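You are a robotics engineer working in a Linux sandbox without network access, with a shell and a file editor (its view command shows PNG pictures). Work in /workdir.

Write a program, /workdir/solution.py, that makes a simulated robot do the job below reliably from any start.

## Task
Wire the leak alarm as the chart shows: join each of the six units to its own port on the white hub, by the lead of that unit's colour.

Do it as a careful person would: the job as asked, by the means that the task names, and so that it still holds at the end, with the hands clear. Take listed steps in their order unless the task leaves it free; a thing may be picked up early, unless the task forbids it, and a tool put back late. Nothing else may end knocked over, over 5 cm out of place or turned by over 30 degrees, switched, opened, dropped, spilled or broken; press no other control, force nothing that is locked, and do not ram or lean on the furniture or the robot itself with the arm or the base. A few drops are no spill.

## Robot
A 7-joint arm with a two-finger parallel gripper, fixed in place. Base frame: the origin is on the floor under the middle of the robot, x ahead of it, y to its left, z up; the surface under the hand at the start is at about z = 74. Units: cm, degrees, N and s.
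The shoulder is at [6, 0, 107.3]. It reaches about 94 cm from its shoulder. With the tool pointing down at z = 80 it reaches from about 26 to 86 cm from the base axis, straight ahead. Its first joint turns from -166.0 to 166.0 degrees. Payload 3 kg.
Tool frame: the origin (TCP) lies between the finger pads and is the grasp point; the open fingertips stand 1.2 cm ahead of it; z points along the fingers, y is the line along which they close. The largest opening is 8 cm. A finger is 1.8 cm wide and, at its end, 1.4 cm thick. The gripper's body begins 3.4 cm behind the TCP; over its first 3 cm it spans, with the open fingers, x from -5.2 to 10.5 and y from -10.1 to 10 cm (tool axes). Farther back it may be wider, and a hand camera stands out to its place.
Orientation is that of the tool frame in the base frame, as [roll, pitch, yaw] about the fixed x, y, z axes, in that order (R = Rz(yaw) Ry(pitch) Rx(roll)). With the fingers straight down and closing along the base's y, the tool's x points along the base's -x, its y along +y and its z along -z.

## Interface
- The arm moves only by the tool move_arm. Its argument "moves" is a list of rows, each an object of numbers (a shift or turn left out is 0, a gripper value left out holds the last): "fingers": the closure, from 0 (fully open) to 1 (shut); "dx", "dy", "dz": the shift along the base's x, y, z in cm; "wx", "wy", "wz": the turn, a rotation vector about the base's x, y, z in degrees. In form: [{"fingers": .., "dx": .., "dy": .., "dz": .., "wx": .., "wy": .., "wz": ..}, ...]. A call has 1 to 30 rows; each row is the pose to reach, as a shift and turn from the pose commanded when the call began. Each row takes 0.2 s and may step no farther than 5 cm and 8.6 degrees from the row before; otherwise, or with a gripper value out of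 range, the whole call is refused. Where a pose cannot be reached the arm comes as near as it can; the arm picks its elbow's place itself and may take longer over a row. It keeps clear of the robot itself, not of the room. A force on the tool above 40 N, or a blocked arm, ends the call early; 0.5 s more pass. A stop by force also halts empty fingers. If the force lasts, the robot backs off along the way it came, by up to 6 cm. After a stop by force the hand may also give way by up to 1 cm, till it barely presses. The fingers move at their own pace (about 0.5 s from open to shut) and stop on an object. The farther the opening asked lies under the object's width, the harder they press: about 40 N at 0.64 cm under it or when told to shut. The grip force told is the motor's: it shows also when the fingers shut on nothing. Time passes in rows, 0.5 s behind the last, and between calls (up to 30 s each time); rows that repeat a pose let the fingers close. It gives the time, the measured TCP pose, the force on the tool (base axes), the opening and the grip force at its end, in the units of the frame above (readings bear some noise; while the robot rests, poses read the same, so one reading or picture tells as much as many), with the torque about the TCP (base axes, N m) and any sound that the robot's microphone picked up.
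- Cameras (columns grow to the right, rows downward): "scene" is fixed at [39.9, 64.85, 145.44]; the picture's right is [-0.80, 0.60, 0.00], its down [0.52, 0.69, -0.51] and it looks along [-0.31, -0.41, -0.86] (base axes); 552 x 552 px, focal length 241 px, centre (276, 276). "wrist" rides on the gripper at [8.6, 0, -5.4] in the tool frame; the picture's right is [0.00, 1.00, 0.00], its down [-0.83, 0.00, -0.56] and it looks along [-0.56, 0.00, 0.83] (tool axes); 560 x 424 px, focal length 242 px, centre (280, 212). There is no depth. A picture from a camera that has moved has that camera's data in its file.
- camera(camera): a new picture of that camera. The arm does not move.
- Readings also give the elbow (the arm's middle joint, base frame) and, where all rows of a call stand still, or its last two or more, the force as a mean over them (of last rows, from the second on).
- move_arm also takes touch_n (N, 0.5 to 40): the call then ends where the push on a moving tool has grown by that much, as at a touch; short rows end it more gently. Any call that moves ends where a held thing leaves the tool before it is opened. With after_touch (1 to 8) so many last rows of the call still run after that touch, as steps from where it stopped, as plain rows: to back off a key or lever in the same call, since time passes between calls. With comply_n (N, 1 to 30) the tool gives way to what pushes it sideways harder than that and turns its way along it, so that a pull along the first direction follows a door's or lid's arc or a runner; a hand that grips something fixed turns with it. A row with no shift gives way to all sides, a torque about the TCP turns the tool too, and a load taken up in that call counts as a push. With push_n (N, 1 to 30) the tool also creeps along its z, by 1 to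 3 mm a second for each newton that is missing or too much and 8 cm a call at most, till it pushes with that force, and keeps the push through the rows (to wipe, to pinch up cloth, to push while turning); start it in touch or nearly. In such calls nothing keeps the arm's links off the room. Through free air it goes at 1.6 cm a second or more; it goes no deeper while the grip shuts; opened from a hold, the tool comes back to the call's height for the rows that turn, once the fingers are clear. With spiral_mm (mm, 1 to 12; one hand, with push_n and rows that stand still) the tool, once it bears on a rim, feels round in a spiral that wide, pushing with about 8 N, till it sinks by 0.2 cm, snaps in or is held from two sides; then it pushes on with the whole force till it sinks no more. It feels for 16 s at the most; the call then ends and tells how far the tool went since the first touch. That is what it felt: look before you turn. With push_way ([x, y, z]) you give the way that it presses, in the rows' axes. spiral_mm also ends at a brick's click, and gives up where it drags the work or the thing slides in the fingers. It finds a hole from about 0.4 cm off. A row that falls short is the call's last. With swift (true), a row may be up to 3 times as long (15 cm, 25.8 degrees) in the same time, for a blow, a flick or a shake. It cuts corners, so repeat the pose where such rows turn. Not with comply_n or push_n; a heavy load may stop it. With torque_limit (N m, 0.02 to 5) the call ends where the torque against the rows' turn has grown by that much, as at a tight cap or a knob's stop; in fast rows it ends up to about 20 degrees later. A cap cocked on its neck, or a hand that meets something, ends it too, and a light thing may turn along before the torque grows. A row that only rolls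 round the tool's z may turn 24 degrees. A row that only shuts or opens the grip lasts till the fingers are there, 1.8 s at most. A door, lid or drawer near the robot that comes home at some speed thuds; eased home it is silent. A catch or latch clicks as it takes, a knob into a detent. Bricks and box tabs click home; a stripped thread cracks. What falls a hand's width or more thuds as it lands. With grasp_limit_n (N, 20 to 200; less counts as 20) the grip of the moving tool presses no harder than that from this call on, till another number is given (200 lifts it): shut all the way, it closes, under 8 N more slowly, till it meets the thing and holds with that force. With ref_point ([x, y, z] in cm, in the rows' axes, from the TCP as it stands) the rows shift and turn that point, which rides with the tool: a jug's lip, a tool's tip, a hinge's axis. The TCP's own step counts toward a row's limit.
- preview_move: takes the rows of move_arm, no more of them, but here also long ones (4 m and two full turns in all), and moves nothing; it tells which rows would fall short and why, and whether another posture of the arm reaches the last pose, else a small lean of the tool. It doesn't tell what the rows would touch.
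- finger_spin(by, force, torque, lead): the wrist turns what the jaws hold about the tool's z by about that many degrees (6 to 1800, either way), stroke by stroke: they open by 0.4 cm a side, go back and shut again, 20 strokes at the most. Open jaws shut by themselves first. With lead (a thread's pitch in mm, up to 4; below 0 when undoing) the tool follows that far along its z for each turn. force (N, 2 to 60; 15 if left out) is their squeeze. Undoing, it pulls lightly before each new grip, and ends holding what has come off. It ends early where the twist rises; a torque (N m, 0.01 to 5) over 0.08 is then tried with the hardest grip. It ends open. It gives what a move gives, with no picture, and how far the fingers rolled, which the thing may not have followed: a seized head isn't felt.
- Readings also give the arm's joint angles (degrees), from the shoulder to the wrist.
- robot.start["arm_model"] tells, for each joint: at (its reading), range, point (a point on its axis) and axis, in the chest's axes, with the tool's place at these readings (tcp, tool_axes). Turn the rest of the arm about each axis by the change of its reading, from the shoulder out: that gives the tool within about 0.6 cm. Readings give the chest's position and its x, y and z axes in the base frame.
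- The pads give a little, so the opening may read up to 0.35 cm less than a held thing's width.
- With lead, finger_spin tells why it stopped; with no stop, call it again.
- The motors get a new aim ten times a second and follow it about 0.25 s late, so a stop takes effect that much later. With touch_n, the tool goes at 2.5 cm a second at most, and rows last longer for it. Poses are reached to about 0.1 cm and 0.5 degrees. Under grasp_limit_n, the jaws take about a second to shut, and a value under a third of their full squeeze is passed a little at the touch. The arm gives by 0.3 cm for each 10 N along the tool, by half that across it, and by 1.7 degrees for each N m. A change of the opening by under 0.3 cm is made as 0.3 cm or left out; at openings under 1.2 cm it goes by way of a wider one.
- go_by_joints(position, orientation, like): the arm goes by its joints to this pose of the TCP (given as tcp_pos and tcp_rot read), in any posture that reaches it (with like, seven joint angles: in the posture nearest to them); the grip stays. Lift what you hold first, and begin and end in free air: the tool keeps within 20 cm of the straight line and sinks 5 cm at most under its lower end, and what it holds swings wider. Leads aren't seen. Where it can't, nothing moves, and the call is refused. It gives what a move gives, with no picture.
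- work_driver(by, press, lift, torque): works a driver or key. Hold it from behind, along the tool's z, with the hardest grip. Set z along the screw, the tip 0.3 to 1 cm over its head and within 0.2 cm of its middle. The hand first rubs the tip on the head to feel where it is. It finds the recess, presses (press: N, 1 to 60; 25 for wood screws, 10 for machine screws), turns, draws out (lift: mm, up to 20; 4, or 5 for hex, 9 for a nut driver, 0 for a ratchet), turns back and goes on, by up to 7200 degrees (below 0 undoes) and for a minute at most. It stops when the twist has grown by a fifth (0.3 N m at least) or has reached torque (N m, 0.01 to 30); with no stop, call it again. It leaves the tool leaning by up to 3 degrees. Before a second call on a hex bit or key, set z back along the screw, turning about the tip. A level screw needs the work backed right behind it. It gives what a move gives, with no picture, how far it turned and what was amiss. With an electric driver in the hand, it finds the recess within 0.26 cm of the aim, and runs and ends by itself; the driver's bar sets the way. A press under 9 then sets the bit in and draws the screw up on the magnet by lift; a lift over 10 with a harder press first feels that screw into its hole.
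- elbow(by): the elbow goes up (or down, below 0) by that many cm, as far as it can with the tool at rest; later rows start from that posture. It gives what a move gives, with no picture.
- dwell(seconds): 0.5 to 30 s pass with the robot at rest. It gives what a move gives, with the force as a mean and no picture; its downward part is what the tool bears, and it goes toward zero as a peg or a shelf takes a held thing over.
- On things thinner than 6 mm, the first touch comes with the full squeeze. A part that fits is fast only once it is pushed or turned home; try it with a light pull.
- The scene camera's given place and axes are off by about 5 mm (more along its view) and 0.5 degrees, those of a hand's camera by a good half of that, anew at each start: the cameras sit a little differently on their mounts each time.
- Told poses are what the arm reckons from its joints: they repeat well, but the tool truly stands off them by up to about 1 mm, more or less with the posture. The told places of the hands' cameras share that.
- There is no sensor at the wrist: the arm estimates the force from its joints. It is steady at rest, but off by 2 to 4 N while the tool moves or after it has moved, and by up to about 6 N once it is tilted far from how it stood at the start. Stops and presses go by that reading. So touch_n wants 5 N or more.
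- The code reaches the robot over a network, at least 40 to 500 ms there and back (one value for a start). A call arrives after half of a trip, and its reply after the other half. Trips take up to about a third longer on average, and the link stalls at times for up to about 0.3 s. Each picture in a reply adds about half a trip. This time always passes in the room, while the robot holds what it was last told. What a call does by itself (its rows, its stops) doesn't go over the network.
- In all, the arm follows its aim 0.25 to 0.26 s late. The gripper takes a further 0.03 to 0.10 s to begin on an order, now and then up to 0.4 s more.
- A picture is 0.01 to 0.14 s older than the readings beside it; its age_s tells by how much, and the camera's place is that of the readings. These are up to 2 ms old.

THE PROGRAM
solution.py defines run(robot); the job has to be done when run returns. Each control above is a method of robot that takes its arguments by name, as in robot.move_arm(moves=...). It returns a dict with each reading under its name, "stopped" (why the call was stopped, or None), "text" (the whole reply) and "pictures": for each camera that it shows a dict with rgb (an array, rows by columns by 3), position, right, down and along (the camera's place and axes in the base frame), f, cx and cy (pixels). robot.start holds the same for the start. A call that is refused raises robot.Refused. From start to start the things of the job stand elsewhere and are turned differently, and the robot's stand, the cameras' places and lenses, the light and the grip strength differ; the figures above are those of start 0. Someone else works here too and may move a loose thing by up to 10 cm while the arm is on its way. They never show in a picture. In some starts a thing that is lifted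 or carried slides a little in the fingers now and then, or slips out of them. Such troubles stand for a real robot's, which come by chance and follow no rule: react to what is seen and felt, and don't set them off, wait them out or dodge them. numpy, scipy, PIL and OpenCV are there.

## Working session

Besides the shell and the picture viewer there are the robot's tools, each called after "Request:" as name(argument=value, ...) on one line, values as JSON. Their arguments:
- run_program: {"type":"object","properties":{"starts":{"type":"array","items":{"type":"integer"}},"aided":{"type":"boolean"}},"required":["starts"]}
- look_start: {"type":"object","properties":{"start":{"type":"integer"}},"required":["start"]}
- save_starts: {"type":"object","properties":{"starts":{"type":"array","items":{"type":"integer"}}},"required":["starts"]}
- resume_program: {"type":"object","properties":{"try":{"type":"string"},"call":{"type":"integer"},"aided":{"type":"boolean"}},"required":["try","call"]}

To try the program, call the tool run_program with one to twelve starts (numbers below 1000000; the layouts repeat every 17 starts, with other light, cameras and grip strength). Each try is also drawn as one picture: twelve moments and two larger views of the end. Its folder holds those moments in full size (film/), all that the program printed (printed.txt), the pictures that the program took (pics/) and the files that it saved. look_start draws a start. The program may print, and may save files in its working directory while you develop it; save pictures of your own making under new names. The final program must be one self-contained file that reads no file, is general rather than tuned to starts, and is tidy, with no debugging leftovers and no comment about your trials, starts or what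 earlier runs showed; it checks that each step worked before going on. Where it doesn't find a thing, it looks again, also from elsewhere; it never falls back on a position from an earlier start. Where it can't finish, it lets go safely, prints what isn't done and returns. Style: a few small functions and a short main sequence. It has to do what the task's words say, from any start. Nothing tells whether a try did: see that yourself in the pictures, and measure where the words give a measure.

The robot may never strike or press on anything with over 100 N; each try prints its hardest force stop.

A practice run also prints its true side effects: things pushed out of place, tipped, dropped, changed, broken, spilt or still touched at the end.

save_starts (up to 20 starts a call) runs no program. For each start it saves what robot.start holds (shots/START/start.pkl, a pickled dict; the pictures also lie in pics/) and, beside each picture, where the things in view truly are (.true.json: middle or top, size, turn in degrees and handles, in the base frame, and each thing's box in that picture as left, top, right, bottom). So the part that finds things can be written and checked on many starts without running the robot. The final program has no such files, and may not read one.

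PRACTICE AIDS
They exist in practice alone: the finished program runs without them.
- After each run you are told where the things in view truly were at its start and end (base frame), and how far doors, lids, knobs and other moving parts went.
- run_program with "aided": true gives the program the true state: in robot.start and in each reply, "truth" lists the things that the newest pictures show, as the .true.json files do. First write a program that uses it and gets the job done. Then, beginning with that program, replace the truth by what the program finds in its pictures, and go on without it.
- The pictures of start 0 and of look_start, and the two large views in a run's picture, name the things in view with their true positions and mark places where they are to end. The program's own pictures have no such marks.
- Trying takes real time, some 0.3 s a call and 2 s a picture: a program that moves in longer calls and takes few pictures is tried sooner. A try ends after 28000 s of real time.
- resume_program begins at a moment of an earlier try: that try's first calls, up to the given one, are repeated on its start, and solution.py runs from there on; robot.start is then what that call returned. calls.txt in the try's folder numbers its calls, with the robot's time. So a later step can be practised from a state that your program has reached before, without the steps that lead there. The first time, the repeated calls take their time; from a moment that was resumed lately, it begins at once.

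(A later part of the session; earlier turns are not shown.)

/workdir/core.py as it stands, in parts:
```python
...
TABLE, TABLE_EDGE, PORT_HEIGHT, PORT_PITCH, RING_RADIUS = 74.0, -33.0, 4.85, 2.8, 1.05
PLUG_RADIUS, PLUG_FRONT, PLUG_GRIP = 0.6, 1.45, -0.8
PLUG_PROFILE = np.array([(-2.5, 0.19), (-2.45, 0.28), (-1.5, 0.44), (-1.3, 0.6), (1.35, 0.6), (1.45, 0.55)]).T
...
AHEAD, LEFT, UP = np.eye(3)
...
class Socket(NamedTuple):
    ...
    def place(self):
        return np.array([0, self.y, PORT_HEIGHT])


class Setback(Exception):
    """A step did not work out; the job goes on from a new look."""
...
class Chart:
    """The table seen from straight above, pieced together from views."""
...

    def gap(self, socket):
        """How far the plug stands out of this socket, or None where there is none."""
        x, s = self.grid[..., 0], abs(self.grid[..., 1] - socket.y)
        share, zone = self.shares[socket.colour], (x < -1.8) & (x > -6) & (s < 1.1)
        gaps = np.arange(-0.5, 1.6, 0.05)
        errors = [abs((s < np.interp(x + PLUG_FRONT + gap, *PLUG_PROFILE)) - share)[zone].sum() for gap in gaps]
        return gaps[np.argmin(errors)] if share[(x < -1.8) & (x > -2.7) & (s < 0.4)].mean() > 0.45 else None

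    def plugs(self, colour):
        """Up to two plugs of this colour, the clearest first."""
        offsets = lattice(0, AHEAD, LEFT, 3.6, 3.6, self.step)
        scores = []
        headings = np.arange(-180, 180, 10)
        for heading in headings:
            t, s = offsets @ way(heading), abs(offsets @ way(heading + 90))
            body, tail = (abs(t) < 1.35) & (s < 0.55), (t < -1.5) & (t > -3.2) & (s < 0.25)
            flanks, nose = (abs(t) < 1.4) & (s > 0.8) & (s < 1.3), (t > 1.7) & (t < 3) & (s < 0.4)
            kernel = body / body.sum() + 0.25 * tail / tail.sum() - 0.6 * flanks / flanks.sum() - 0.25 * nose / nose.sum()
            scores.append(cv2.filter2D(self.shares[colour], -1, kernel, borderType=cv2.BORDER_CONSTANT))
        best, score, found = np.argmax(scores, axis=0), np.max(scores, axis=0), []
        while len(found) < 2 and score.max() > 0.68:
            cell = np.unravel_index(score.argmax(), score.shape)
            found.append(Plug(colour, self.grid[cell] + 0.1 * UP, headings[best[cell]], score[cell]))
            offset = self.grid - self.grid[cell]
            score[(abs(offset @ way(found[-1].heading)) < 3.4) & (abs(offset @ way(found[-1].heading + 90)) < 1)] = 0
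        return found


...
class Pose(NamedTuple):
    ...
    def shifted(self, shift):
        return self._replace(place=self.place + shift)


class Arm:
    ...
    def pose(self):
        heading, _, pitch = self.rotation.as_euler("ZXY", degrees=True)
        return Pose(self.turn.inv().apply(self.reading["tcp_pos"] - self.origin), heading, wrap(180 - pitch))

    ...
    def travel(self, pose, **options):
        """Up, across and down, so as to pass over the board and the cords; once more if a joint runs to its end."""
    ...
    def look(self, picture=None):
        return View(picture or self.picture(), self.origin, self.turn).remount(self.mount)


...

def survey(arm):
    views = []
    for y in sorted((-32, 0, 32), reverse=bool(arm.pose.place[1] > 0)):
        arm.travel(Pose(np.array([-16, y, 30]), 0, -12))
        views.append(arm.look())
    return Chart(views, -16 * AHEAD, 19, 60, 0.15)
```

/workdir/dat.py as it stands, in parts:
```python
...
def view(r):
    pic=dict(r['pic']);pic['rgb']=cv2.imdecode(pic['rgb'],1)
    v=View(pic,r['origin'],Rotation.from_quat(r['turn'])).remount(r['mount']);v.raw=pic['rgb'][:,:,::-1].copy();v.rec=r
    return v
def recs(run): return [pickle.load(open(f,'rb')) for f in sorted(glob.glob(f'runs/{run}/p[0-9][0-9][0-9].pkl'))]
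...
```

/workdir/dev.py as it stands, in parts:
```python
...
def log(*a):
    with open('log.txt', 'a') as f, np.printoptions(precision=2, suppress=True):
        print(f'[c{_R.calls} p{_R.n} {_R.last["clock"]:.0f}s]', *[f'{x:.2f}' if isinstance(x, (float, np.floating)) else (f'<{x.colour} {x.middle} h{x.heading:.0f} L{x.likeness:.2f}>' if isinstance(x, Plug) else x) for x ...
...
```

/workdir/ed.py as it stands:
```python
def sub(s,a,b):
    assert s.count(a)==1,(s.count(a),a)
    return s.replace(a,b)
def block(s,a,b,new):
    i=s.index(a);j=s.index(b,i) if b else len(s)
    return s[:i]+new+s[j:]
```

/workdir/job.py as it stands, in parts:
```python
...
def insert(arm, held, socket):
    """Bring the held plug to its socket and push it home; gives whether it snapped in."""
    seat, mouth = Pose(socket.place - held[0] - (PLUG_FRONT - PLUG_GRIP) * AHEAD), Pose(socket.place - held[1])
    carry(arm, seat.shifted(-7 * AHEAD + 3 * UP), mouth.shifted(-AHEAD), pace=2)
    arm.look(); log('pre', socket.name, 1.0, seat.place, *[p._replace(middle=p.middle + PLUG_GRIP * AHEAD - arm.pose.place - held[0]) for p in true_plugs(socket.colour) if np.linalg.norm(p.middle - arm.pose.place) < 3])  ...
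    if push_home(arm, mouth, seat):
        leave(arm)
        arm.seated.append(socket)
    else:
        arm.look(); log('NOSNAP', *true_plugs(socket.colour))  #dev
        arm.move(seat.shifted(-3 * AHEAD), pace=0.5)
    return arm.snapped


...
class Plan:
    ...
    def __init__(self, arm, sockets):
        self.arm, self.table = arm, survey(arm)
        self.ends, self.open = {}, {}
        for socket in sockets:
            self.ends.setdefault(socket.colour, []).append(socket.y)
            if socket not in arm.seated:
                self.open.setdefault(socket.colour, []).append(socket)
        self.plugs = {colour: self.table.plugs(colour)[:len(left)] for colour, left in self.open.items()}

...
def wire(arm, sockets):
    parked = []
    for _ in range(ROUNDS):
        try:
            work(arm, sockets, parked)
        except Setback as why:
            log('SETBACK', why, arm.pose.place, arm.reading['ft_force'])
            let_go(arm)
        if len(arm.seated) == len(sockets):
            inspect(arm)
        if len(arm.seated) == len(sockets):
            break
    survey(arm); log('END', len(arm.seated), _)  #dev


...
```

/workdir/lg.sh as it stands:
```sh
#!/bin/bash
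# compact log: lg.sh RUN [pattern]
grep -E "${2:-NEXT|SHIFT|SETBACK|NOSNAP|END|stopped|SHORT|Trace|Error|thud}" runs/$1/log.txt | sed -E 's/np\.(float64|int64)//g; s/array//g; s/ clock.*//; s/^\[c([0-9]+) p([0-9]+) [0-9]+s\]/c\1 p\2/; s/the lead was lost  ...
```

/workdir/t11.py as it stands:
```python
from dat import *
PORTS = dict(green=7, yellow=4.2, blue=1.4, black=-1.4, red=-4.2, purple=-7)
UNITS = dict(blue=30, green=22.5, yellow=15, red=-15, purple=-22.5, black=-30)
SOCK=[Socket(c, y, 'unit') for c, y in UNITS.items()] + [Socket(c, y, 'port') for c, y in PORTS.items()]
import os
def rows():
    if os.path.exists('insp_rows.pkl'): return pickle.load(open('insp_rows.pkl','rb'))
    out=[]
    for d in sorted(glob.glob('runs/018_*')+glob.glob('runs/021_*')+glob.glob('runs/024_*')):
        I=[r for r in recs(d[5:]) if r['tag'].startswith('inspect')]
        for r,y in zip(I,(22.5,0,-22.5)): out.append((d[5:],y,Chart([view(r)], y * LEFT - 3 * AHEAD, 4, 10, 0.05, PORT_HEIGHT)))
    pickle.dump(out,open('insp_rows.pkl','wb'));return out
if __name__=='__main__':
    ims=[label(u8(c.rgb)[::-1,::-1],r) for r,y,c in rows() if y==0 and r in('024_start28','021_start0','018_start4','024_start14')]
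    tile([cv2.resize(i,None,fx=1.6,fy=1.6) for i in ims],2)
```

View /workdir/v/a.png

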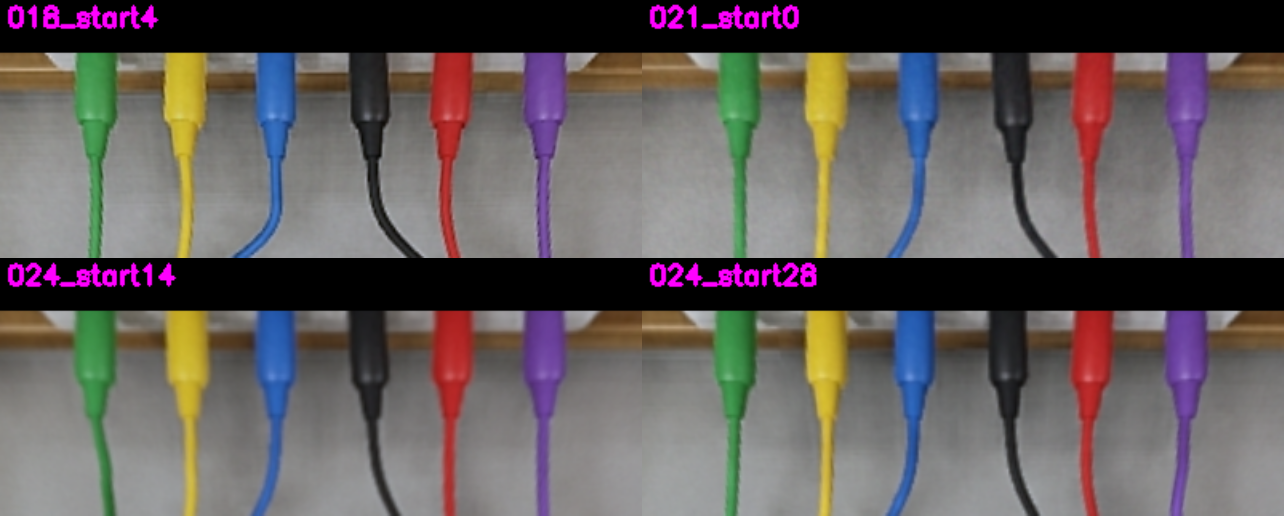

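```bash
cd /workdir && cat > e.py <<'EOF'
from ed import *
c=open('core.py').read(); j=open('job.py').read()
c=block(c,"    def gap(self, socket):","    def plugs(self",'''    def gap(self, socket):
        """How far the plug stands out of this socket, or None where there is none."""
        x, s = self.grid[:, 0, 0], abs(self.grid[0, :, 1] - socket.y)
        share, gaps = self.shares[socket.colour], np.arange(-0.5, 1.6, 0.05)
        radius, zone = share[:, s < 1.1].sum(axis=1) * self.step / 2, (x < -1.8) & (x > -5)
        errors = [np.std((np.interp(x + PLUG_FRONT + gap, *PLUG_PROFILE) - radius)[zone]) for gap in gaps]
        return gaps[np.argmin(errors)] if share[zone & (x > -3.5)][:, s < 0.35].mean() > 0.5 else None

''')
c=block(c,"def survey(arm):",None,'''def survey(arm, colours):
    """A chart of the whole table; while one of these leads does not show, it is made again from other places."""
    for offset in (0, 10, -10):
        views = []
        for y in sorted((-32, 0, 32), reverse=bool(arm.pose.place[1] > 0)):
            arm.travel(Pose(np.array([-16, y + offset, 30]), 0, -12))
            views.append(arm.look())
        table = Chart(views, -16 * AHEAD, 19, 60, 0.15)
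        if all(table.masks[colour].sum() > 100 for colour in colours):
            break
    return table
''')
j=sub(j,'''        self.arm, self.table = arm, survey(arm)
        self.ends, self.open = {}, {}
''','''        self.arm, self.ends, self.open = arm, {}, {}
''')
j=sub(j,"        self.plugs = {colour: self.table.plugs","        self.table = survey(arm, self.open)\n        self.plugs = {colour: self.table.plugs")
j=sub(j,"    survey(arm); log('END'","    survey(arm, []); log('END'")
j=sub(j,'''mouth.shifted(-AHEAD), pace=2)
''','''mouth.shifted(-AHEAD), pace=2)
    if arm.reading["gripper_width"] < 0.9:
        raise Setback("the plug slid out of the fingers")
''')
open('core.py','w').write(c); open('job.py','w').write(j)
EOF
python e.py; python - <<'EOF'
from t11 import *
G={};P={}
for r,y,c in rows():
    for s in SOCK:
        if abs(s.y-y)<9:
            G.setdefault((s.colour,s.name),[]).append(c.gap(s))
            x,t=c.grid[:,0,0],abs(c.grid[0,:,1]-s.y);P.setdefault((s.colour,s.name),[]).append(c.shares[s.colour][(x<-1.8)&(x>-3.5)][:,t<.35].mean())
for k,v in G.items(): print(k,len(v),np.round([min(v),max(v),min(P[k])],2))
# empty sockets from the same kind of view
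import collections
m=collections.defaultdict(float)
for run in ('024_start25','024_start15','024_start33'):
    for r in recs(run)[:20]:
        if r['tag'].startswith('look_down'):
            v=view(r);c=Chart([v],v.place[1]*LEFT-3*AHEAD,4,10,.05,PORT_HEIGHT)
            print(run,round(v.place[0],1),[(s.colour,s.name,c.gap(s)) for s in SOCK if abs(s.y-v.place[1])<9])
EOF
```

```text
('blue', 'unit') 15 [-0.1   0.1   0.98]
('green', 'unit') 15 [-0.05  0.05  0.98]
('yellow', 'unit') 15 [-0.05  0.1   0.99]
('green', 'port') 15 [-0.05  0.05  0.95]
('yellow', 'port') 15 [-0.05  0.15  0.96]
('blue', 'port') 15 [-0.05  0.15  0.95]
('black', 'port') 15 [-0.4  -0.25  0.77]
('red', 'port') 15 [-0.    0.1   0.89]
('purple', 'port') 15 [-0.05  0.1   0.96]
('red', 'unit') 15 [-0.05  0.1   0.96]
('purple', 'unit') 15 [-0.05  0.1   0.99]
('black', 'unit') 15 [-0.05  0.1   0.86]
024_start25 -12.1 [('red', 'unit', None), ('blue', 'port', None), ('black', 'port', None), ('red', 'port', None), ('purple', 'port', None)]
024_start25 -11.5 [('green', 'port', None), ('yellow', 'port', None), ('blue', 'port', None), ('black', 'port', None), ('red', 'port', None), ('purple', 'port', None)]
024_start15 -20.3 [('blue', 'unit', None)]
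024_start15 -19.0 [('purple', 'unit', None), ('black', 'unit', None)]
024_start15 -19.5 [('purple', 'unit', None), ('black', 'unit', None)]
024_start33 -11.3 [('blue', 'unit', None), ('green', 'unit', None)]
024_start33 -10.1 [('red', 'unit', None), ('purple', 'unit', None)]
```

```bash
cd /workdir && cat core.py job.py dev.py > solution.py && python -c "import solution" && cp core.py core_v7.py && cp job.py job_v7.py; python -m pyflakes solution.py 2>/dev/null | head
```

```text
(no output)
```

Request:
run_program(starts=[51,52,53,54,55,56,57,58,61,63,64], aided=true)

```text
start 51: the program ran to its end; ended at 1501 s after 572 calls; force stops 0; side effects: none; picture: runs/025_start51/film.png
truly, at the start (base frame, cm): blue lead middle [33.4, 37.2, 74.5]; blue plug middle [38.7, 49.3, 74.6], turned -37.0 degrees; blue plug middle [42.4, 47.0, 74.6], turned -39.0 degrees; green lead middle [17.6, 42.3, 74.2]; green plug middle [26.4, 52.2, 74.6], turned -47.0 degrees; green plug middle [29.0, 48.9, 74.6], turned -45.0 degrees; yellow lead middle [60.7, 6.9, 74.2]; yellow plug middle [62.9, 20.0, 74.6], turned -19.0 degrees; yellow plug middle [67.1, 18.5, 74.6], turned -19.0 degrees; red lead middle [37.6, 36.5, 74.3]; red plug middle [48.3, 44.1, 74.6], turned -60.0 degrees; red plug middle [49.8, 40.1, 74.6], turned -61.0 degrees; purple lead middle [23.9, 50.3, 74.2]; purple plug middle [30.8, 60.8, 74.6], turned -49.0 degrees; purple plug middle [34.6, 58.3, 74.6], turned -42.0 degrees; black lead middle [44.9, 23.6, 74.2]
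truly, at the end (base frame, cm): blue lead middle [34.4, 50.2, 76.4]; blue plug middle [32.0, 67.3, 78.8], turned -45.0 degrees; blue plug middle [52.2, 47.1, 78.8], turned -44.0 degrees; green lead middle [34.9, 49.2, 75.9]; green plug middle [48.3, 51.1, 78.8], turned -45.0 degrees; green plug middle [37.3, 62.0, 78.8], turned -45.0 degrees; yellow lead middle [37.9, 44.0, 75.8]; yellow plug middle [42.6, 56.7, 78.8], turned -45.0 degrees; yellow plug middle [50.2, 49.1, 78.8], turned -45.0 degrees; red lead middle [50.3, 31.9, 76.7]; red plug middle [63.7, 35.4, 78.8], turned 137.0 degrees; red plug middle [55.9, 43.0, 78.8], turned 134.0 degrees; purple lead middle [55.8, 28.1, 76.6]; purple plug middle [58.0, 41.0, 78.8], turned -45.0 degrees; purple plug middle [69.0, 30.1, 78.8], turned -45.0 degrees; black lead middle [58.4, 29.3, 76.6]

start 52: the program ran to its end; ended at 1830 s after 720 calls; force stops 0; side effects: none; picture: runs/025_start52/film.png
truly, at the start (base frame, cm): blue lead middle [34.0, 42.8, 74.2]; blue plug middle [41.7, 53.7, 74.6], turned -45.0 degrees; blue plug middle [44.8, 50.6, 74.6], turned -45.0 degrees; green lead middle [12.1, 55.0, 74.4]; green plug middle [12.7, 68.3, 74.6], turned -16.0 degrees; green plug middle [16.8, 67.3, 74.6], turned -11.0 degrees; yellow lead middle [56.6, 12.6, 74.2]; yellow plug middle [57.3, 25.9, 74.6], turned -13.0 degrees; yellow plug middle [61.6, 24.9, 74.6], turned -13.0 degrees; red lead middle [39.8, 28.7, 74.2]; red plug middle [45.2, 40.6, 74.6], turned -34.0 degrees; red plug middle [48.9, 38.1, 74.6], turned -34.0 degrees; purple lead middle [13.1, 53.5, 74.4]; purple plug middle [23.6, 60.5, 74.6], turned -72.0 degrees; purple plug middle [26.2, 56.5, 74.6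], turned -69.0 degrees; black lead middle [48.7, 24.3, 74.2]
truly, at the end (base frame, cm): blue lead middle [31.5, 64.6, 79.1]; blue plug middle [24.9, 74.4, 78.8], turned 135.0 degrees; blue plug middle [45.1, 54.2, 78.8], turned 134.0 degrees; green lead middle [28.3, 56.6, 76.5]; green plug middle [30.2, 69.1, 78.8], turned 135.0 degrees; green plug middle [41.2, 58.2, 78.8], turned 135.0 degrees; yellow lead middle [30.1, 51.5, 76.1]; yellow plug middle [35.5, 63.8, 78.7], turned -46.0 degrees; yellow plug middle [43.1, 56.2, 78.8], turned -46.0 degrees; red lead middle [45.2, 38.0, 75.6]; red plug middle [56.6, 42.4, 78.8], turned -45.0 degrees; red plug middle [49.0, 50.0, 78.8], turned -42.0 degrees; purple lead middle [48.9, 35.5, 76.0]; purple plug middle [50.9, 48.1, 78.8], turned -45.0 degrees; purple plug middle [61.9, 37.1, 78.8], turned -45.0 degrees; black lead middle [50.5, 34.4, 76.4]

start 53: the program ran to its end; ended at 1421 s after 545 calls; force stops 0; side effects: none; picture: runs/025_start53/film.png
truly, at the start (base frame, cm): blue lead middle [23.3, 38.5, 74.4]; blue plug middle [33.8, 46.4, 74.7], turned -63.0 degrees; blue plug middle [36.0, 42.4, 74.6], turned -61.0 degrees; green lead middle [10.4, 55.3, 74.2]; green plug middle [20.0, 64.4, 74.6], turned -56.0 degrees; green plug middle [22.5, 60.8, 74.6], turned -56.0 degrees; yellow lead middle [56.8, 7.1, 74.2]; yellow plug middle [56.2, 20.3, 74.6], turned -7.0 degrees; yellow plug middle [60.5, 19.8, 74.6], turned -7.0 degrees; red lead middle [40.5, 26.3, 74.2]; red plug middle [47.3, 36.1, 74.6], turned -26.0 degrees; red plug middle [51.2, 34.2, 74.6], turned -26.0 degrees; purple lead middle [26.8, 39.3, 74.3]; purple plug middle [26.7, 52.3, 74.6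], turned -11.0 degrees; purple plug middle [31.1, 51.7, 74.6], turned -9.0 degrees; black lead middle [38.2, 18.6, 74.2]
truly, at the end (base frame, cm): blue lead middle [27.8, 50.6, 76.5]; blue plug middle [45.2, 47.1, 78.8], turned -45.0 degrees; blue plug middle [24.9, 67.3, 78.8], turned -45.0 degrees; green lead middle [27.6, 49.3, 76.0]; green plug middle [41.2, 51.1, 78.8], turned -45.0 degrees; green plug middle [30.2, 62.0, 78.8], turned -45.0 degrees; yellow lead middle [30.5, 45.8, 75.9]; yellow plug middle [43.1, 49.1, 78.8], turned -46.0 degrees; yellow plug middle [35.5, 56.7, 78.8], turned -45.0 degrees; red lead middle [45.6, 31.1, 75.8]; red plug middle [56.6, 35.4, 78.8], turned -45.0 degrees; red plug middle [48.9, 43.0, 78.8], turned -48.0 degrees; purple lead middle [47.0, 28.6, 76.4]; purple plug middle [61.9, 30.1, 78.8], turned 135.0 degrees; purple plug middle [50.9, 41.0, 78.8], turned -45.0 degrees; black lead middle [50.5, 28.1, 75.8]

start 54: the program ran to its end; ended at 1398 s after 507 calls; force stops 0; side effects: none; picture: runs/025_start54/film.png
truly, at the start (base frame, cm): blue lead middle [34.8, 40.1, 74.6]; blue plug middle [47.4, 43.6, 74.6], turned -85.0 degrees; blue plug middle [47.8, 39.2, 74.6], turned -85.0 degrees; green lead middle [23.8, 43.4, 74.2]; green plug middle [26.3, 56.4, 74.6], turned -21.0 degrees; green plug middle [30.4, 54.8, 74.6], turned -21.0 degrees; yellow lead middle [68.3, 6.5, 74.2]; yellow plug middle [76.1, 17.2, 74.6], turned -45.0 degrees; yellow plug middle [79.2, 14.1, 74.6], turned -45.0 degrees; red lead middle [47.0, 26.2, 74.2]; red plug middle [55.8, 35.9, 74.6], turned -52.0 degrees; red plug middle [58.5, 32.4, 74.6], turned -52.0 degrees; purple lead middle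 [31.5, 31.2, 74.2]; purple plug middle [32.6, 44.2, 74.6], turned -14.0 degrees; purple plug middle [36.8, 43.1, 74.6], turned -14.0 degrees; black lead middle [56.5, 14.1, 74.2]
truly, at the end (base frame, cm): blue lead middle [39.8, 47.9, 76.8]; blue plug middle [55.7, 43.6, 78.8], turned -45.0 degrees; blue plug middle [35.5, 63.8, 78.8], turned -45.0 degrees; green lead middle [36.8, 45.3, 76.1]; green plug middle [40.8, 58.5, 78.8], turned -45.0 degrees; green plug middle [51.8, 47.6, 78.8], turned -45.0 degrees; yellow lead middle [41.5, 42.4, 75.6]; yellow plug middle [53.8, 45.5, 78.8], turned -44.0 degrees; yellow plug middle [46.1, 53.2, 78.8], turned -45.0 degrees; red lead middle [55.2, 26.7, 75.8]; red plug middle [59.5, 39.5, 78.8], turned -48.0 degrees; red plug middle [67.2, 31.8, 78.8], turned -45.0 degrees; purple lead middle [58.3, 24.1, 76.5]; purple plug middle [72.5, 26.5, 78.8], turned -45.0 degrees; purple plug middle [61.5, 37.5, 78.8], turned 135.0 degrees; black lead middle [60.7, 24.1, 76.1]

start 55: the program ran to its end; ended at 1278 s after 500 calls; force stops 0; side effects: none; picture: runs/025_start55/film.png
truly, at the start (base frame, cm): blue lead middle [24.4, 44.6, 74.6]; blue plug middle [34.8, 52.7, 74.6], turned -64.0 degrees; blue plug middle [36.7, 48.7, 74.6], turned -64.0 degrees; green lead middle [7.3, 49.8, 74.1]; green plug middle [15.0, 60.5, 74.6], turned -45.0 degrees; green plug middle [18.1, 57.4, 74.6], turned -45.0 degrees; yellow lead middle [48.2, 9.5, 74.1]; yellow plug middle [57.8, 18.6, 74.6], turned -56.0 degrees; yellow plug middle [60.2, 15.0, 74.6], turned -56.0 degrees; red lead middle [39.0, 35.4, 74.2]; red plug middle [51.1, 40.3, 74.6], turned -77.0 degrees; red plug middle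 [52.0, 36.0, 74.6], turned -77.0 degrees; purple lead middle [19.3, 37.4, 74.1]; purple plug middle [25.7, 48.8, 74.6], turned -39.0 degrees; purple plug middle [29.1, 46.0, 74.6], turned -39.0 degrees; black lead middle [51.2, 21.6, 74.2]
truly, at the end (base frame, cm): blue lead middle [33.0, 55.3, 77.0]; blue plug middle [48.7, 50.7, 78.8], turned -45.0 degrees; blue plug middle [28.5, 70.9, 78.8], turned -45.0 degrees; green lead middle [33.8, 52.1, 77.2]; green plug middle [33.8, 65.6, 78.8], turned -45.0 degrees; green plug middle [44.7, 54.6, 78.8], turned 6.0 degrees; yellow lead middle [34.4, 47.5, 75.8]; yellow plug middle [39.1, 60.3, 78.8], turned -45.0 degrees; yellow plug middle [46.7, 52.6, 78.8], turned -43.0 degrees; red lead middle [48.1, 33.8, 75.7]; red plug middle [52.4, 46.6, 78.8], turned -48.0 degrees; red plug middle [60.1, 38.9, 78.8], turned -45.0 degrees; purple lead middle [51.9, 30.1, 76.1]; purple plug middle [54.4, 44.5, 78.8], turned -45.0 degrees; purple plug middle [65.4, 33.6, 78.8], turned -45.0 degrees; black lead middle [55.1, 32.6, 76.6]

start 56: the program ran to its end; ended at 1213 s after 451 calls; force stops 0; side effects: none; picture: runs/025_start56/film.png
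truly, at the start (base frame, cm): blue lead middle [40.8, 27.8, 74.2]; blue plug middle [50.7, 36.6, 74.6], turned -57.0 degrees; blue plug middle [53.1, 32.9, 74.6], turned -57.0 degrees; green lead middle [28.4, 35.1, 74.2]; green plug middle [28.0, 48.3, 74.6], turned -9.0 degrees; green plug middle [32.4, 47.8, 74.6], turned -8.0 degrees; yellow lead middle [64.1, -8.1, 74.2]; yellow plug middle [64.9, 5.2, 74.6], turned -13.0 degrees; yellow plug middle [69.2, 4.2, 74.6], turned -13.0 degrees; red lead middle [48.4, 14.4, 74.2]; red plug middle [53.3, 26.4, 74.6], turned -31.0 degrees; red plug middle [57.0, 24.2, 74.6], turned -32.0 degrees; purple lead middle [28.1, 26.3, 74.3]; purple plug middle [32.0, 38.1, 74.6], turned -27.0 degrees; purple plug middle [36.2, 37.2, 74.6], turned -29.0 degrees; black lead middle [59.1, 10.4, 74.2]
truly, at the end (base frame, cm): blue lead middle [40.0, 40.6, 76.9]; blue plug middle [35.5, 56.7, 78.8], turned -45.0 degrees; blue plug middle [55.7, 36.5, 78.8], turned -45.0 degrees; green lead middle [38.4, 38.7, 75.7]; green plug middle [51.8, 40.5, 78.8], turned -46.0 degrees; green plug middle [40.8, 51.4, 78.8], turned -45.0 degrees; yellow lead middle [40.4, 34.9, 75.7]; yellow plug middle [46.1, 46.1, 78.8], turned -45.0 degrees; yellow plug middle [53.8, 38.5, 78.8], turned -46.0 degrees; red lead middle [55.2, 19.6, 75.8]; red plug middle [59.5, 32.5, 78.8], turned -48.0 degrees; red plug middle [67.2, 24.8, 78.8], turned -45.0 degrees; purple lead middle [59.1, 15.9, 76.0]; purple plug middle [61.5, 30.4, 78.7], turned -45.0 degrees; purple plug middle [72.5, 19.5, 78.8], turned -45.0 degrees; black lead middle [61.1, 16.7, 76.2]

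start 57: the program ran to its end; ended at 1448 s after 567 calls; force stops 0; side effects: none; picture: runs/025_start57/film.png
truly, at the start (base frame, cm): blue lead middle [25.8, 51.7, 74.3]; blue plug middle [37.5, 57.8, 74.6], turned -68.0 degrees; blue plug middle [39.1, 53.6, 74.6], turned -73.0 degrees; green lead middle [22.1, 61.2, 74.3]; green plug middle [22.9, 74.5, 74.6], turned -14.0 degrees; green plug middle [27.1, 73.3, 74.6], turned -13.0 degrees; yellow lead middle [55.5, 14.8, 74.2]; yellow plug middle [58.2, 27.8, 74.6], turned -21.0 degrees; yellow plug middle [62.3, 26.2, 74.6], turned -21.0 degrees; red lead middle [40.9, 39.0, 74.2]; red plug middle [43.9, 51.6, 74.6], turned -23.0 degrees; red plug middle [48.0, 49.9, 74.6], turned -23.0 degrees; purple lead middle [17.0, 56.7, 74.4]; purple plug middle [29.0, 61.6, 74.7], turned -70.0 degrees; purple plug middle [30.1, 57.2, 74.6], turned -76.0 degrees; black lead middle [50.9, 27.2, 74.2]
truly, at the end (base frame, cm): blue lead middle [31.8, 60.2, 76.2]; blue plug middle [48.7, 57.7, 78.8], turned 135.0 degrees; blue plug middle [28.5, 77.9, 78.8], turned 136.0 degrees; green lead middle [34.3, 59.6, 77.0]; green plug middle [44.7, 61.7, 78.8], turned 136.0 degrees; green plug middle [33.8, 72.6, 78.8], turned 133.0 degrees; yellow lead middle [35.3, 55.9, 75.6]; yellow plug middle [46.7, 59.7, 78.8], turned -46.0 degrees; yellow plug middle [39.0, 67.3, 78.8], turned -45.0 degrees; red lead middle [48.9, 41.2, 75.7]; red plug middle [60.0, 45.9, 78.8], turned -45.0 degrees; red plug middle [52.5, 53.5, 78.8], turned -43.0 degrees; purple lead middle [51.4, 38.2, 76.1]; purple plug middle [65.4, 40.7, 78.8], turned -45.0 degrees; purple plug middle [54.5, 51.6, 78.8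], turned 135.0 degrees; black lead middle [54.1, 39.6, 76.9]

start 58: the program ran to its end; ended at 1204 s after 421 calls; force stops 0; side effects: none; picture: runs/025_start58/film.png
truly, at the start (base frame, cm): blue lead middle [45.4, 12.9, 74.2]; blue plug middle [58.7, 11.9, 74.6], turned -104.0 degrees; blue plug middle [57.6, 7.6, 74.6], turned -104.0 degrees; green lead middle [38.8, 32.8, 74.3]; green plug middle [52.1, 32.1, 74.6], turned -102.0 degrees; green plug middle [50.9, 27.4, 74.6], turned -106.0 degrees; yellow lead middle [40.2, -28.3, 74.2]; yellow plug middle [53.4, -27.8, 74.6], turned -97.0 degrees; yellow plug middle [52.8, -32.2, 74.6], turned -98.0 degrees; red lead middle [49.2, 0.1, 74.2]; red plug middle [62.2, 0.4, 74.6], turned -98.0 degrees; red plug middle [61.5, -4.0, 74.6], turned -98.0 degrees; purple lead middle [48.2, 27.7, 74.2]; purple plug middle [60.8, 24.5, 74.6], turned -114.0 degrees; purple plug middle [59.0, 20.4, 74.6], turned -114.0 degrees; black lead middle [44.1, -12.1, 74.2]
truly, at the end (base frame, cm): blue lead middle [54.8, 16.4, 76.8]; blue plug middle [65.2, 30.0, 78.8], turned -90.0 degrees; blue plug middle [65.2, 1.4, 78.8], turned -89.0 degrees; green lead middle [53.4, 14.3, 75.9]; green plug middle [65.2, 7.0, 78.8], turned 90.0 degrees; green plug middle [65.2, 22.5, 78.8], turned -90.0 degrees; yellow lead middle [52.8, 10.2, 75.8]; yellow plug middle [65.2, 15.0, 78.8], turned -90.0 degrees; yellow plug middle [65.2, 4.3, 78.8], turned -92.0 degrees; red lead middle [52.9, -10.6, 76.0]; red plug middle [65.0, -4.1, 78.8], turned -92.0 degrees; red plug middle [65.0, -15.0, 78.8], turned -89.0 degrees; purple lead middle [54.2, -15.2, 76.3]; purple plug middle [64.9, -22.4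, 78.8], turned -92.0 degrees; purple plug middle [65.0, -7.0, 78.9], turned -88.0 degrees; black lead middle [55.0, -15.9, 75.9]

start 61: the program ran to its end; ended at 1091 s after 399 calls; force stops 0; side effects: none; picture: runs/025_start61/film.png
truly, at the start (base frame, cm): blue lead middle [32.9, 31.1, 74.2]; blue plug middle [36.0, 44.0, 74.6], turned -23.0 degrees; blue plug middle [40.0, 42.3, 74.6], turned -23.0 degrees; green lead middle [9.4, 44.4, 74.2]; green plug middle [18.8, 53.6, 74.6], turned -36.0 degrees; yellow lead middle [57.0, -3.0, 74.2]; yellow plug middle [58.1, 10.2, 74.6], turned -14.0 degrees; yellow plug middle [62.4, 9.1, 74.6], turned -14.0 degrees; red lead middle [47.8, 20.8, 74.2]; red plug middle [52.3, 33.0, 74.6], turned -29.0 degrees; red plug middle [56.1, 30.9, 74.6], turned -29.0 degrees; purple lead middle [18.6, 42.8, 74.2]; purple plug middle [26.4, 53.1, 74.6], turned -47.0 degrees; purple plug middle [29.5, 49.9, 74.6], turned -47.0 degrees; black lead middle [55.7, 14.0, 74.2]; black plug middle [62.1, 25.3, 74.6], turned -39.0 degrees
truly, at the end (base frame, cm): blue lead middle [31.6, 46.9, 76.8]; blue plug middle [48.7, 43.6, 78.8], turned -45.0 degrees; blue plug middle [28.5, 63.8, 78.8], turned -45.0 degrees; green lead middle [30.6, 44.5, 75.9]; green plug middle [33.8, 58.5, 78.8], turned -45.0 degrees; green plug middle [44.7, 47.5, 78.8], turned -45.0 degrees; yellow lead middle [34.1, 42.0, 75.8]; yellow plug middle [46.7, 45.6, 78.8], turned -46.0 degrees; yellow plug middle [39.1, 53.2, 78.8], turned -45.0 degrees; red lead middle [48.9, 27.4, 75.6]; red plug middle [60.1, 31.8, 78.8], turned -45.0 degrees; red plug middle [52.4, 39.5, 78.8], turned -48.0 degrees; purple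 lead middle [52.0, 22.9, 76.3]; purple plug middle [54.5, 37.4, 78.9], turned -43.0 degrees; purple plug middle [65.4, 26.5, 78.8], turned -45.0 degrees; black lead middle [55.0, 25.5, 76.5]

start 63: the program ran to its end; ended at 1171 s after 447 calls; force stops 0; side effects: none; picture: runs/025_start63/film.png
truly, at the start (base frame, cm): blue lead middle [30.2, 35.8, 74.2]; blue plug middle [34.2, 48.4, 74.6], turned -27.0 degrees; blue plug middle [38.1, 46.4, 74.6], turned -27.0 degrees; green lead middle [4.3, 63.5, 74.2]; green plug middle [14.7, 71.7, 74.6], turned -61.0 degrees; green plug middle [16.8, 67.8, 74.6], turned -61.0 degrees; yellow lead middle [56.2, 18.6, 74.2]; yellow plug middle [66.7, 26.7, 74.6], turned -62.0 degrees; yellow plug middle [68.8, 22.8, 74.6], turned -62.0 degrees; red lead middle [46.2, 31.1, 74.2]; red plug middle [48.1, 44.0, 74.6], turned -18.0 degrees; red plug middle [52.3, 42.6, 74.6], turned -18.0 degrees; purple lead middle [20.2, 43.2, 74.2]; purple plug middle [26.3, 54.7, 74.6], turned -38.0 degrees; purple plug middle [29.8, 52.0, 74.6], turned -38.0 degrees; black lead middle [40.7, 19.1, 74.3]
truly, at the end (base frame, cm): blue lead middle [28.0, 57.4, 75.8]; blue plug middle [45.1, 54.2, 78.8], turned 134.0 degrees; blue plug middle [24.9, 74.4, 78.8], turned -45.0 degrees; green lead middle [26.6, 55.5, 76.0]; green plug middle [30.2, 69.1, 78.8], turned -45.0 degrees; green plug middle [41.1, 58.1, 78.8], turned -46.0 degrees; yellow lead middle [30.1, 51.6, 76.0]; yellow plug middle [35.5, 63.8, 78.8], turned -45.0 degrees; yellow plug middle [43.2, 56.1, 78.8], turned -43.0 degrees; red lead middle [45.1, 37.9, 75.9]; red plug middle [56.6, 42.4, 78.8], turned -45.0 degrees; red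 plug middle [48.9, 50.1, 78.8], turned -47.0 degrees; purple lead middle [48.7, 33.6, 75.9]; purple plug middle [50.9, 48.1, 78.8], turned -45.0 degrees; purple plug middle [61.9, 37.1, 78.8], turned -45.0 degrees; black lead middle [50.1, 34.9, 75.8]

start 64: the program ran to its end; ended at 12300 s after 3843 calls; force stops 0; side effects: none; picture: runs/025_start64/film.png
truly, at the start (base frame, cm): blue lead middle [29.7, 52.2, 75.3]; blue plug middle [31.6, 65.6, 74.6], turned 164.0 degrees; blue plug middle [36.2, 62.2, 74.6], turned -7.0 degrees; green lead middle [2.3, 54.1, 74.1]; green plug middle [10.4, 64.6, 74.6], turned -47.0 degrees; green plug middle [13.4, 61.3, 74.6], turned -46.0 degrees; yellow lead middle [37.5, 21.7, 74.2]; yellow plug middle [48.7, 28.7, 74.6], turned -67.0 degrees; yellow plug middle [50.4, 24.6, 74.6], turned -67.0 degrees; red lead middle [28.1, 52.1, 74.8]; red plug middle [40.5, 56.0, 74.6], turned 110.0 degrees; red plug middle [40.1, 48.4, 74.6], turned 76.0 degrees; purple lead middle [10.5, 47.1, 74.1]; purple plug middle [18.6, 57.3, 74.6], turned -47.0 degrees; purple plug middle [21.5, 54.1, 74.6], turned -47.0 degrees; black lead middle [49.4, 25.2, 74.4]
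truly, at the end (base frame, cm): blue lead middle [31.8, 46.0, 74.3]; blue plug middle [33.2, 59.5, 74.6], turned -14.0 degrees; blue plug middle [36.8, 57.7, 74.6], turned -8.0 degrees; green lead middle [58.0, 4.7, 74.4]; green plug middle [66.9, 12.9, 74.8], turned -56.0 degrees; green plug middle [57.6, 18.0, 74.6], turned 8.0 degrees; yellow lead middle [54.7, 5.6, 74.4]; yellow plug middle [63.0, 16.5, 74.8], turned -58.0 degrees; yellow plug middle [68.5, 7.9, 74.6], turned -62.0 degrees; red lead middle [54.3, 10.0, 75.8]; red plug middle [62.8, 20.1, 74.6], turned 134.0 degrees; red plug middle [63.5, 13.9, 74.9], turned 3.0 degrees; purple lead middle [45.6, 38.4, 75.9]; purple plug middle [58.4, 40.7, 78.8], turned -45.0 degrees; purple plug middle [47.4, 51.6, 78.8], turned -45.0 degrees; black lead middle [51.5, 25.4, 74.9]
Not done: the blue lead is not in its unit.
Not done: the green lead is not in its unit.
Not done: the red lead is not in its unit.
Not done: the yellow lead is not in its unit.
Not done: the green lead is not in its port.
Not done: the yellow lead is not in its port.
Not done: the blue lead is not in its port.
Not done: the black lead is not in its port.
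Not done: the red lead is not in its port.
```

```bash
cd /workdir; ./lg.sh 025_start64 'NEXT|SHIFT|SHED|SETBACK|NOSNAP|END|stopped|SHORT|thud|REPRESS|REFUSED' 125 | head -60;  ./lg.sh 025_start64 'SHED|SETBACK|SHIFT|NEXT' 40 | awk '{print $3,$4}' | sort | uniq -c
```

```text
c31 p13 NEXT green PARK <[-18.5 28.3] h0 L1.1> [-16.1 -48.4] [-16.1 -37.9]
c57 p18 NEXT black PARK <[ -5.6 -25.2] h20 L1.1> [-17.2 47.1] [-17.2 36.6]
c83 p23 NEXT yellow PARK <[-16.9 -24.] h-20 L1.1> [-16.1 -43.2 ] [-16.1 -54.7]
c109 p28 NEXT red unit <[-2.8 0.9] h-20 L1.1> [-12. -14.9] [-16.1 -4.3]
c115 p30 SHIFT red [-1.7 0.2] [-11.7 0.2 1.2] 120 180 14 [-16.1 -46.3 0. ] [-13. -35.8 0. ]
c142 p30 SHORT [-16. -32. 30. 0. -12.] [ -0.1 -13.1 -3.7 166.7 11. ] [-104.5, -98.6, 67.6, 107.4, 92.8, 113.2, 118.8]
c147 p30 SHORT [-16. -32. 30. 0. -12.] [ -0.1 -13.0 -3.7 166.9 11.1 ] [-102.0, -91.4, 72.4, 107.3, 86.9, 106.9, 118.6]
c150 p31 SHORT [-16. 0. 30. 0. -12.] [ -0.1 -45.1 -3.7 166.9 11.1 ] [-101.4, -89.3, 73.7, 107.3, 85.3, 105.1, 118.7]
c152 p31 SHORT [-16. 0. 30. 0. -12.] [ -0.1 -45.1 -3.7 166.9 11.1 ] [-101.4, -89.3, 73.7, 107.3, 85.3, 105.1, 118.7]
c155 p32 SHORT [-16. 32. 30. 0. -12.] [ -0.1 -76.8 -3.8 166.9 11.1 ] [-103.6, -97.2, 68.7, 107.6, 91.6, 112.1, 118.7]
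c160 p32 SHORT [-16. 32. 30. 0. -12.] [ -0.1 -76.8 -3.8 166.8 10.9 ] [-101.0, -90.5, 73.1, 107.9, 86.1, 105.6, 118.8]
c166 p33 SHORT [-16. -22. 30. 0. -12.] [ -0.0 -22.8 -3.8 166.7 10.8 ] [-101.0, -90.6, 73.1, 107.9, 86.3, 105.7, 118.9]
c171 p33 SHORT [-16. -22. 30. 0. -12.] [ -0.1 -22.6 -3.8 167.0 10.9 ] [-102.6, -96.5, 69.4, 108.1, 90.8, 110.9, 118.7]
c177 p34 SHORT [-16. 10. 30. 0. -12.] [ -0.1 -54.5 -3.9 167.0 11. ] [-101.0, -91.4, 72.6, 108.0, 86.9, 106.6, 118.7]
c182 p34 SHORT [-16. 10. 30. 0. -12.] [ -0.0 -54.5 -3.9 167.0 10.9 ] [-102.1, -94.9, 70.4, 108.0, 89.7, 109.6, 118.7]
c188 p35 SHORT [-16. 42. 30. 0. -12.] [ -0.1 -86.4 -4. 166.7 10.6 ] [-101.3, -94.3, 71.0, 108.6, 89.3, 108.6, 119.0]
c193 p35 SHORT [-16. 42. 30. 0. -12.] [ -0.0 -86.2 -4.1 167.1 10.9 ] [-101.1, -93.1, 71.8, 108.3, 88.3, 107.9, 118.9]
c199 p36 SHORT [-16. -42. 30. -0. -12.] [ -0.0 -2.2 -4.0 167.2 10.9 ] [-101.2, -94.3, 71.1, 108.5, 89.0, 108.6, 118.6]
c204 p36 SHORT [-16. -42. 30. -0. -12.] [ -0.0 -2.2 -4.1 167.1 10.6 ] [-99.3, -87.9, 75.0, 108.8, 84.3, 103.0, 118.9]
c210 p37 SHORT [-16. -10. 30. -0. -12.] [ -0.1 -34.2 -4.1 166.9 10.5 ] [-100.9, -93.4, 71.7, 108.8, 88.8, 108.0, 118.8]
c215 p37 SHORT [-16. -10. 30. -0. -12.] [ -0.2 -34.1 -4.1 166.9 10.5 ] [-100.7, -93.5, 71.7, 109.1, 88.7, 107.9, 118.7]
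c221 p38 SHORT [-16. 22. 30. 0. -12.] [ -0.1 -66.1 -4.2 166.8 10.4 ] [-100.2, -93.1, 72.0, 109.4, 88.3, 107.0, 118.9]
c226 p38 SHORT [-16. 22. 30. 0. -12.] [ -0.2 -66.1 -4.2 167.0 10.4 ] [-100.2, -93.1, 72.0, 109.4, 88.3, 107.2, 118.6]
c231 p39 NEXT yellow unit <[-17.8 -52.9] h-20 L1.1> [-12. 14.9] [-16.1 -9.6 ]
c232 p39 SHORT [-11.8 -52.9 14. -0. -10. ] [ -4.4 8.8 11.6 166.7 8.5 ] [-100.5, -93.8, 71.7, 109.5, 88.9, 107.9, 118.9]
c237 p39 SHORT [-11.8 -52.9 14. -0. -10. ] [ -4.4 8.9 11.6 167.0 8.4 ] [-100.8, -95.3, 70.9, 109.6, 90.1, 109.1, 118.6]
c247 p40 SHORT [-18.6 -52.6 8.3 -17.7 25. ] [ 2.2 8.7 17.1 184.9 -26.7 ] [-98.5, -88.6, 75.0, 110.0, 85.1, 102.9, 118.5]
c249 p40 SHORT [-18.6 -52.6 8.3 -17.7 25. ] [ 2.2 8.6 17.1 184.4 -26.7 ] [-100.5, -95.2, 71.1, 110.1, 90.1, 108.8, 118.7]
c253 p40 SETBACK the plug can't be taken where it was seen [-16.4 -44.1 25.5] [0.6, -0.9, 2.6]
c257 p40 SHORT [-16. -44.1 26. 166.4 -1.7 ] [-0.3 0.2 1.5 0.4 0.1 ] [-102.8, -97.8, 66.6, 108.8, 91.7, 113.9, 118.8]
c262 p40 SHORT [-16. -32. 30. 0. -12.] [ -0.4 -11.8 -2.4 166.8 10.2 ] [-101.3, -94.5, 68.8, 109.1, 89.1, 110.8, 118.7]
c267 p40 SHORT [-16. -32. 30. 0. -12.] [ -0.4 -11.8 -2.4 166.7 10.6 ] [-101.1, -93.3, 69.6, 108.8, 87.9, 109.9, 118.7]
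c273 p41 SHORT [-16. 0. 30. 0. -12.] [ -0.5 -43.8 -2.4 166.7 10.8 ] [-100.8, -92.6, 70.0, 108.8, 87.1, 109.2, 118.8]
c278 p41 SHORT [-16. 0. 30. 0. -12.] [ -0.6 -43.7 -2.4 166.5 10.6 ] [-101.0, -93.7, 69.3, 109.1, 88.1, 110.3, 118.8]
c284 p42 SHORT [-16. 32. 30. 0. -12.] [ -0.6 -75.7 -2.4 166.5 10.5 ] [-100.7, -93.4, 69.6, 109.4, 87.8, 109.7, 118.8]
c289 p42 SHORT [-16. 32. 30. 0. -12.] [ -0.7 -75.5 -2.5 166.6 10.4 ] [-102.1, -98.6, 66.3, 110.0, 91.7, 114.0, 118.7]
c295 p43 SHORT [-16. -22. 30. 0. -12.] [ -0.7 -21.5 -2.5 166.5 10.3 ] [-98.9, -89.8, 71.8, 110.1, 85.0, 106.3, 119.0]
c300 p43 SHORT [-16. -22. 30. 0. -12.] [ -0.7 -21.4 -2.5 166.6 10.3 ] [-100.1, -94.4, 69.2, 110.2, 88.5, 110.0, 118.8]
c306 p44 SHORT [-16. 10. 30. 0. -12.] [ -0.7 -53.4 -2.5 166.5 10.1 ] [-99.2, -92.5, 70.4, 110.4, 87.0, 108.1, 118.9]
c311 p44 SHORT [-16. 10. 30. 0. -12.] [ -0.7 -53.4 -2.6 166.5 9.9 ] [-98.4, -89.6, 72.1, 110.6, 85.2, 105.8, 119.0]
c317 p45 SHORT [-16. 42. 30. 0. -12.] [ -0.8 -85.1 -2.6 166.2 9.5 ] [-101.0, -98.7, 66.6, 111.4, 92.3, 113.6, 119.0]
c322 p45 SHORT [-16. 42. 30. 0. -12.] [ -0.9 -84.9 -2.5 166.7 9.7 ] [-100.4, -98.6, 66.7, 111.8, 91.6, 113.3, 118.5]
c328 p46 SHORT [-16. -42. 30. -0. -12.] [ -0.9 -0.9 -2.5 166.5 9.8 ] [-97.4, -89.2, 72.2, 111.4, 84.6, 105.3, 118.9]
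c333 p46 SHORT [-16. -42. 30. -0. -12.] [ -0.9 -0.9 -2.5 166.5 10. ] [-99.2, -94.4, 69.1, 111.2, 88.4, 110.1, 118.8]
c339 p47 SHORT [-16. -10. 30. -0. -12.] [ -0.9 -32.7 -2.4 166.5 9.9 ] [-100.6, -98.7, 66.4, 111.5, 91.6, 113.9, 118.9]
c344 p47 SHORT [-16. -10. 30. -0. -12.] [ -1.0 -32.6 -2.3 166.6 9.8 ] [-100.3, -98.6, 66.3, 111.7, 91.5, 113.9, 118.8]
c350 p48 SHORT [-16. 22. 30. 0. -12.] [ -1.0 -64.4 -2.3 166.4 9.9 ] [-100.0, -98.5, 66.4, 112.0, 91.3, 114.0, 118.9]
c355 p48 SHORT [-16. 22. 30. 0. -12.] [ -1.1 -64.4 -2.3 166.5 9.6 ] [-98.9, -96.4, 67.8, 112.3, 89.7, 111.6, 118.8]
c360 p49 NEXT red unit <[-13. -40.2] h0 L1.2> [-12. -14.9] [-16.1 -23.2]
c361 p49 SHORT [ -7. -40.2 14. -0. -10. ] [-10.1 -2.2 13.5 166.5 7.3 ] [-98.2, -95.0, 68.7, 112.7, 89.0, 110.2, 118.7]
c366 p49 SHORT [ -7. -40.2 14. -0. -10. ] [-10.1 -2.1 13.5 166.4 6.8 ] [-96.7, -91.8, 70.7, 113.1, 86.8, 106.8, 118.9]
c376 p50 SHORT [ -6.7 -40.2 14. 0. -10. ] [-10.4 -2.1 13.6 166.4 6.8 ] [-99.5, -98.7, 66.5, 113.1, 92.2, 113.6, 118.8]
c381 p50 SHORT [ -6.7 -40.2 14. 0. -10. ] [-10.5 -2.1 13.5 166.5 6.8 ] [-98.2, -96.1, 68.1, 113.3, 90.0, 110.9, 118.6]
c390 p51 SHIFT red [-11.5 -40.1] [-13.0 -40.1 1.2] 0 0 1 [-16.1 -28.5 0. ] [-13. -36.9 0. ]
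c391 p51 SHORT [-13.0 -40.1 5.2 0. 0. ] [ -4.2 -2.2 22.3 166.3 -3.2 ] [-99.3, -98.6, 66.6, 113.4, 91.9, 113.2, 118.8]
c396 p51 SHORT [-13.0 -40.1 5.2 0. 0. ] [ -4.2 -2.3 22.3 166.3 -3.2 ] [-98.0, -95.3, 68.6, 113.3, 89.4, 110.2, 118.7]
c401 p51 SHORT [-13.0 -40.1 2.5 0. 0. ] [ -4.1 -2.2 24.9 166.3 -3.2 ] [-97.0, -93.3, 69.9, 113.3, 87.9, 108.1, 118.9]
c401 p51 SETBACK the fingers did not close on the lead [-17.1 -42.3 27.4] [-1.7, -1.1, 1.5]
c405 p51 SHORT [-16. -42.2 26. 166.3 -3.2 ] [-1. -0.0 3.3 0.5 0.3 ] [-99.9, -95.5, 66.0, 111.3, 89.3, 113.3, 118.5]
c410 p51 SHORT [-16. -32. 30. 0. -12.] [ -0.9 -10.2 -0.6 166.7 9.1 ] [-98.0, -92.3, 68.1, 111.5, 86.4, 109.4, 118.9]
     36 NEXT black
      1 NEXT green
      2 NEXT purple
      3 NEXT red
      3 NEXT yellow
     37 SETBACK the
     34 SHIFT black
      3 SHIFT red
```

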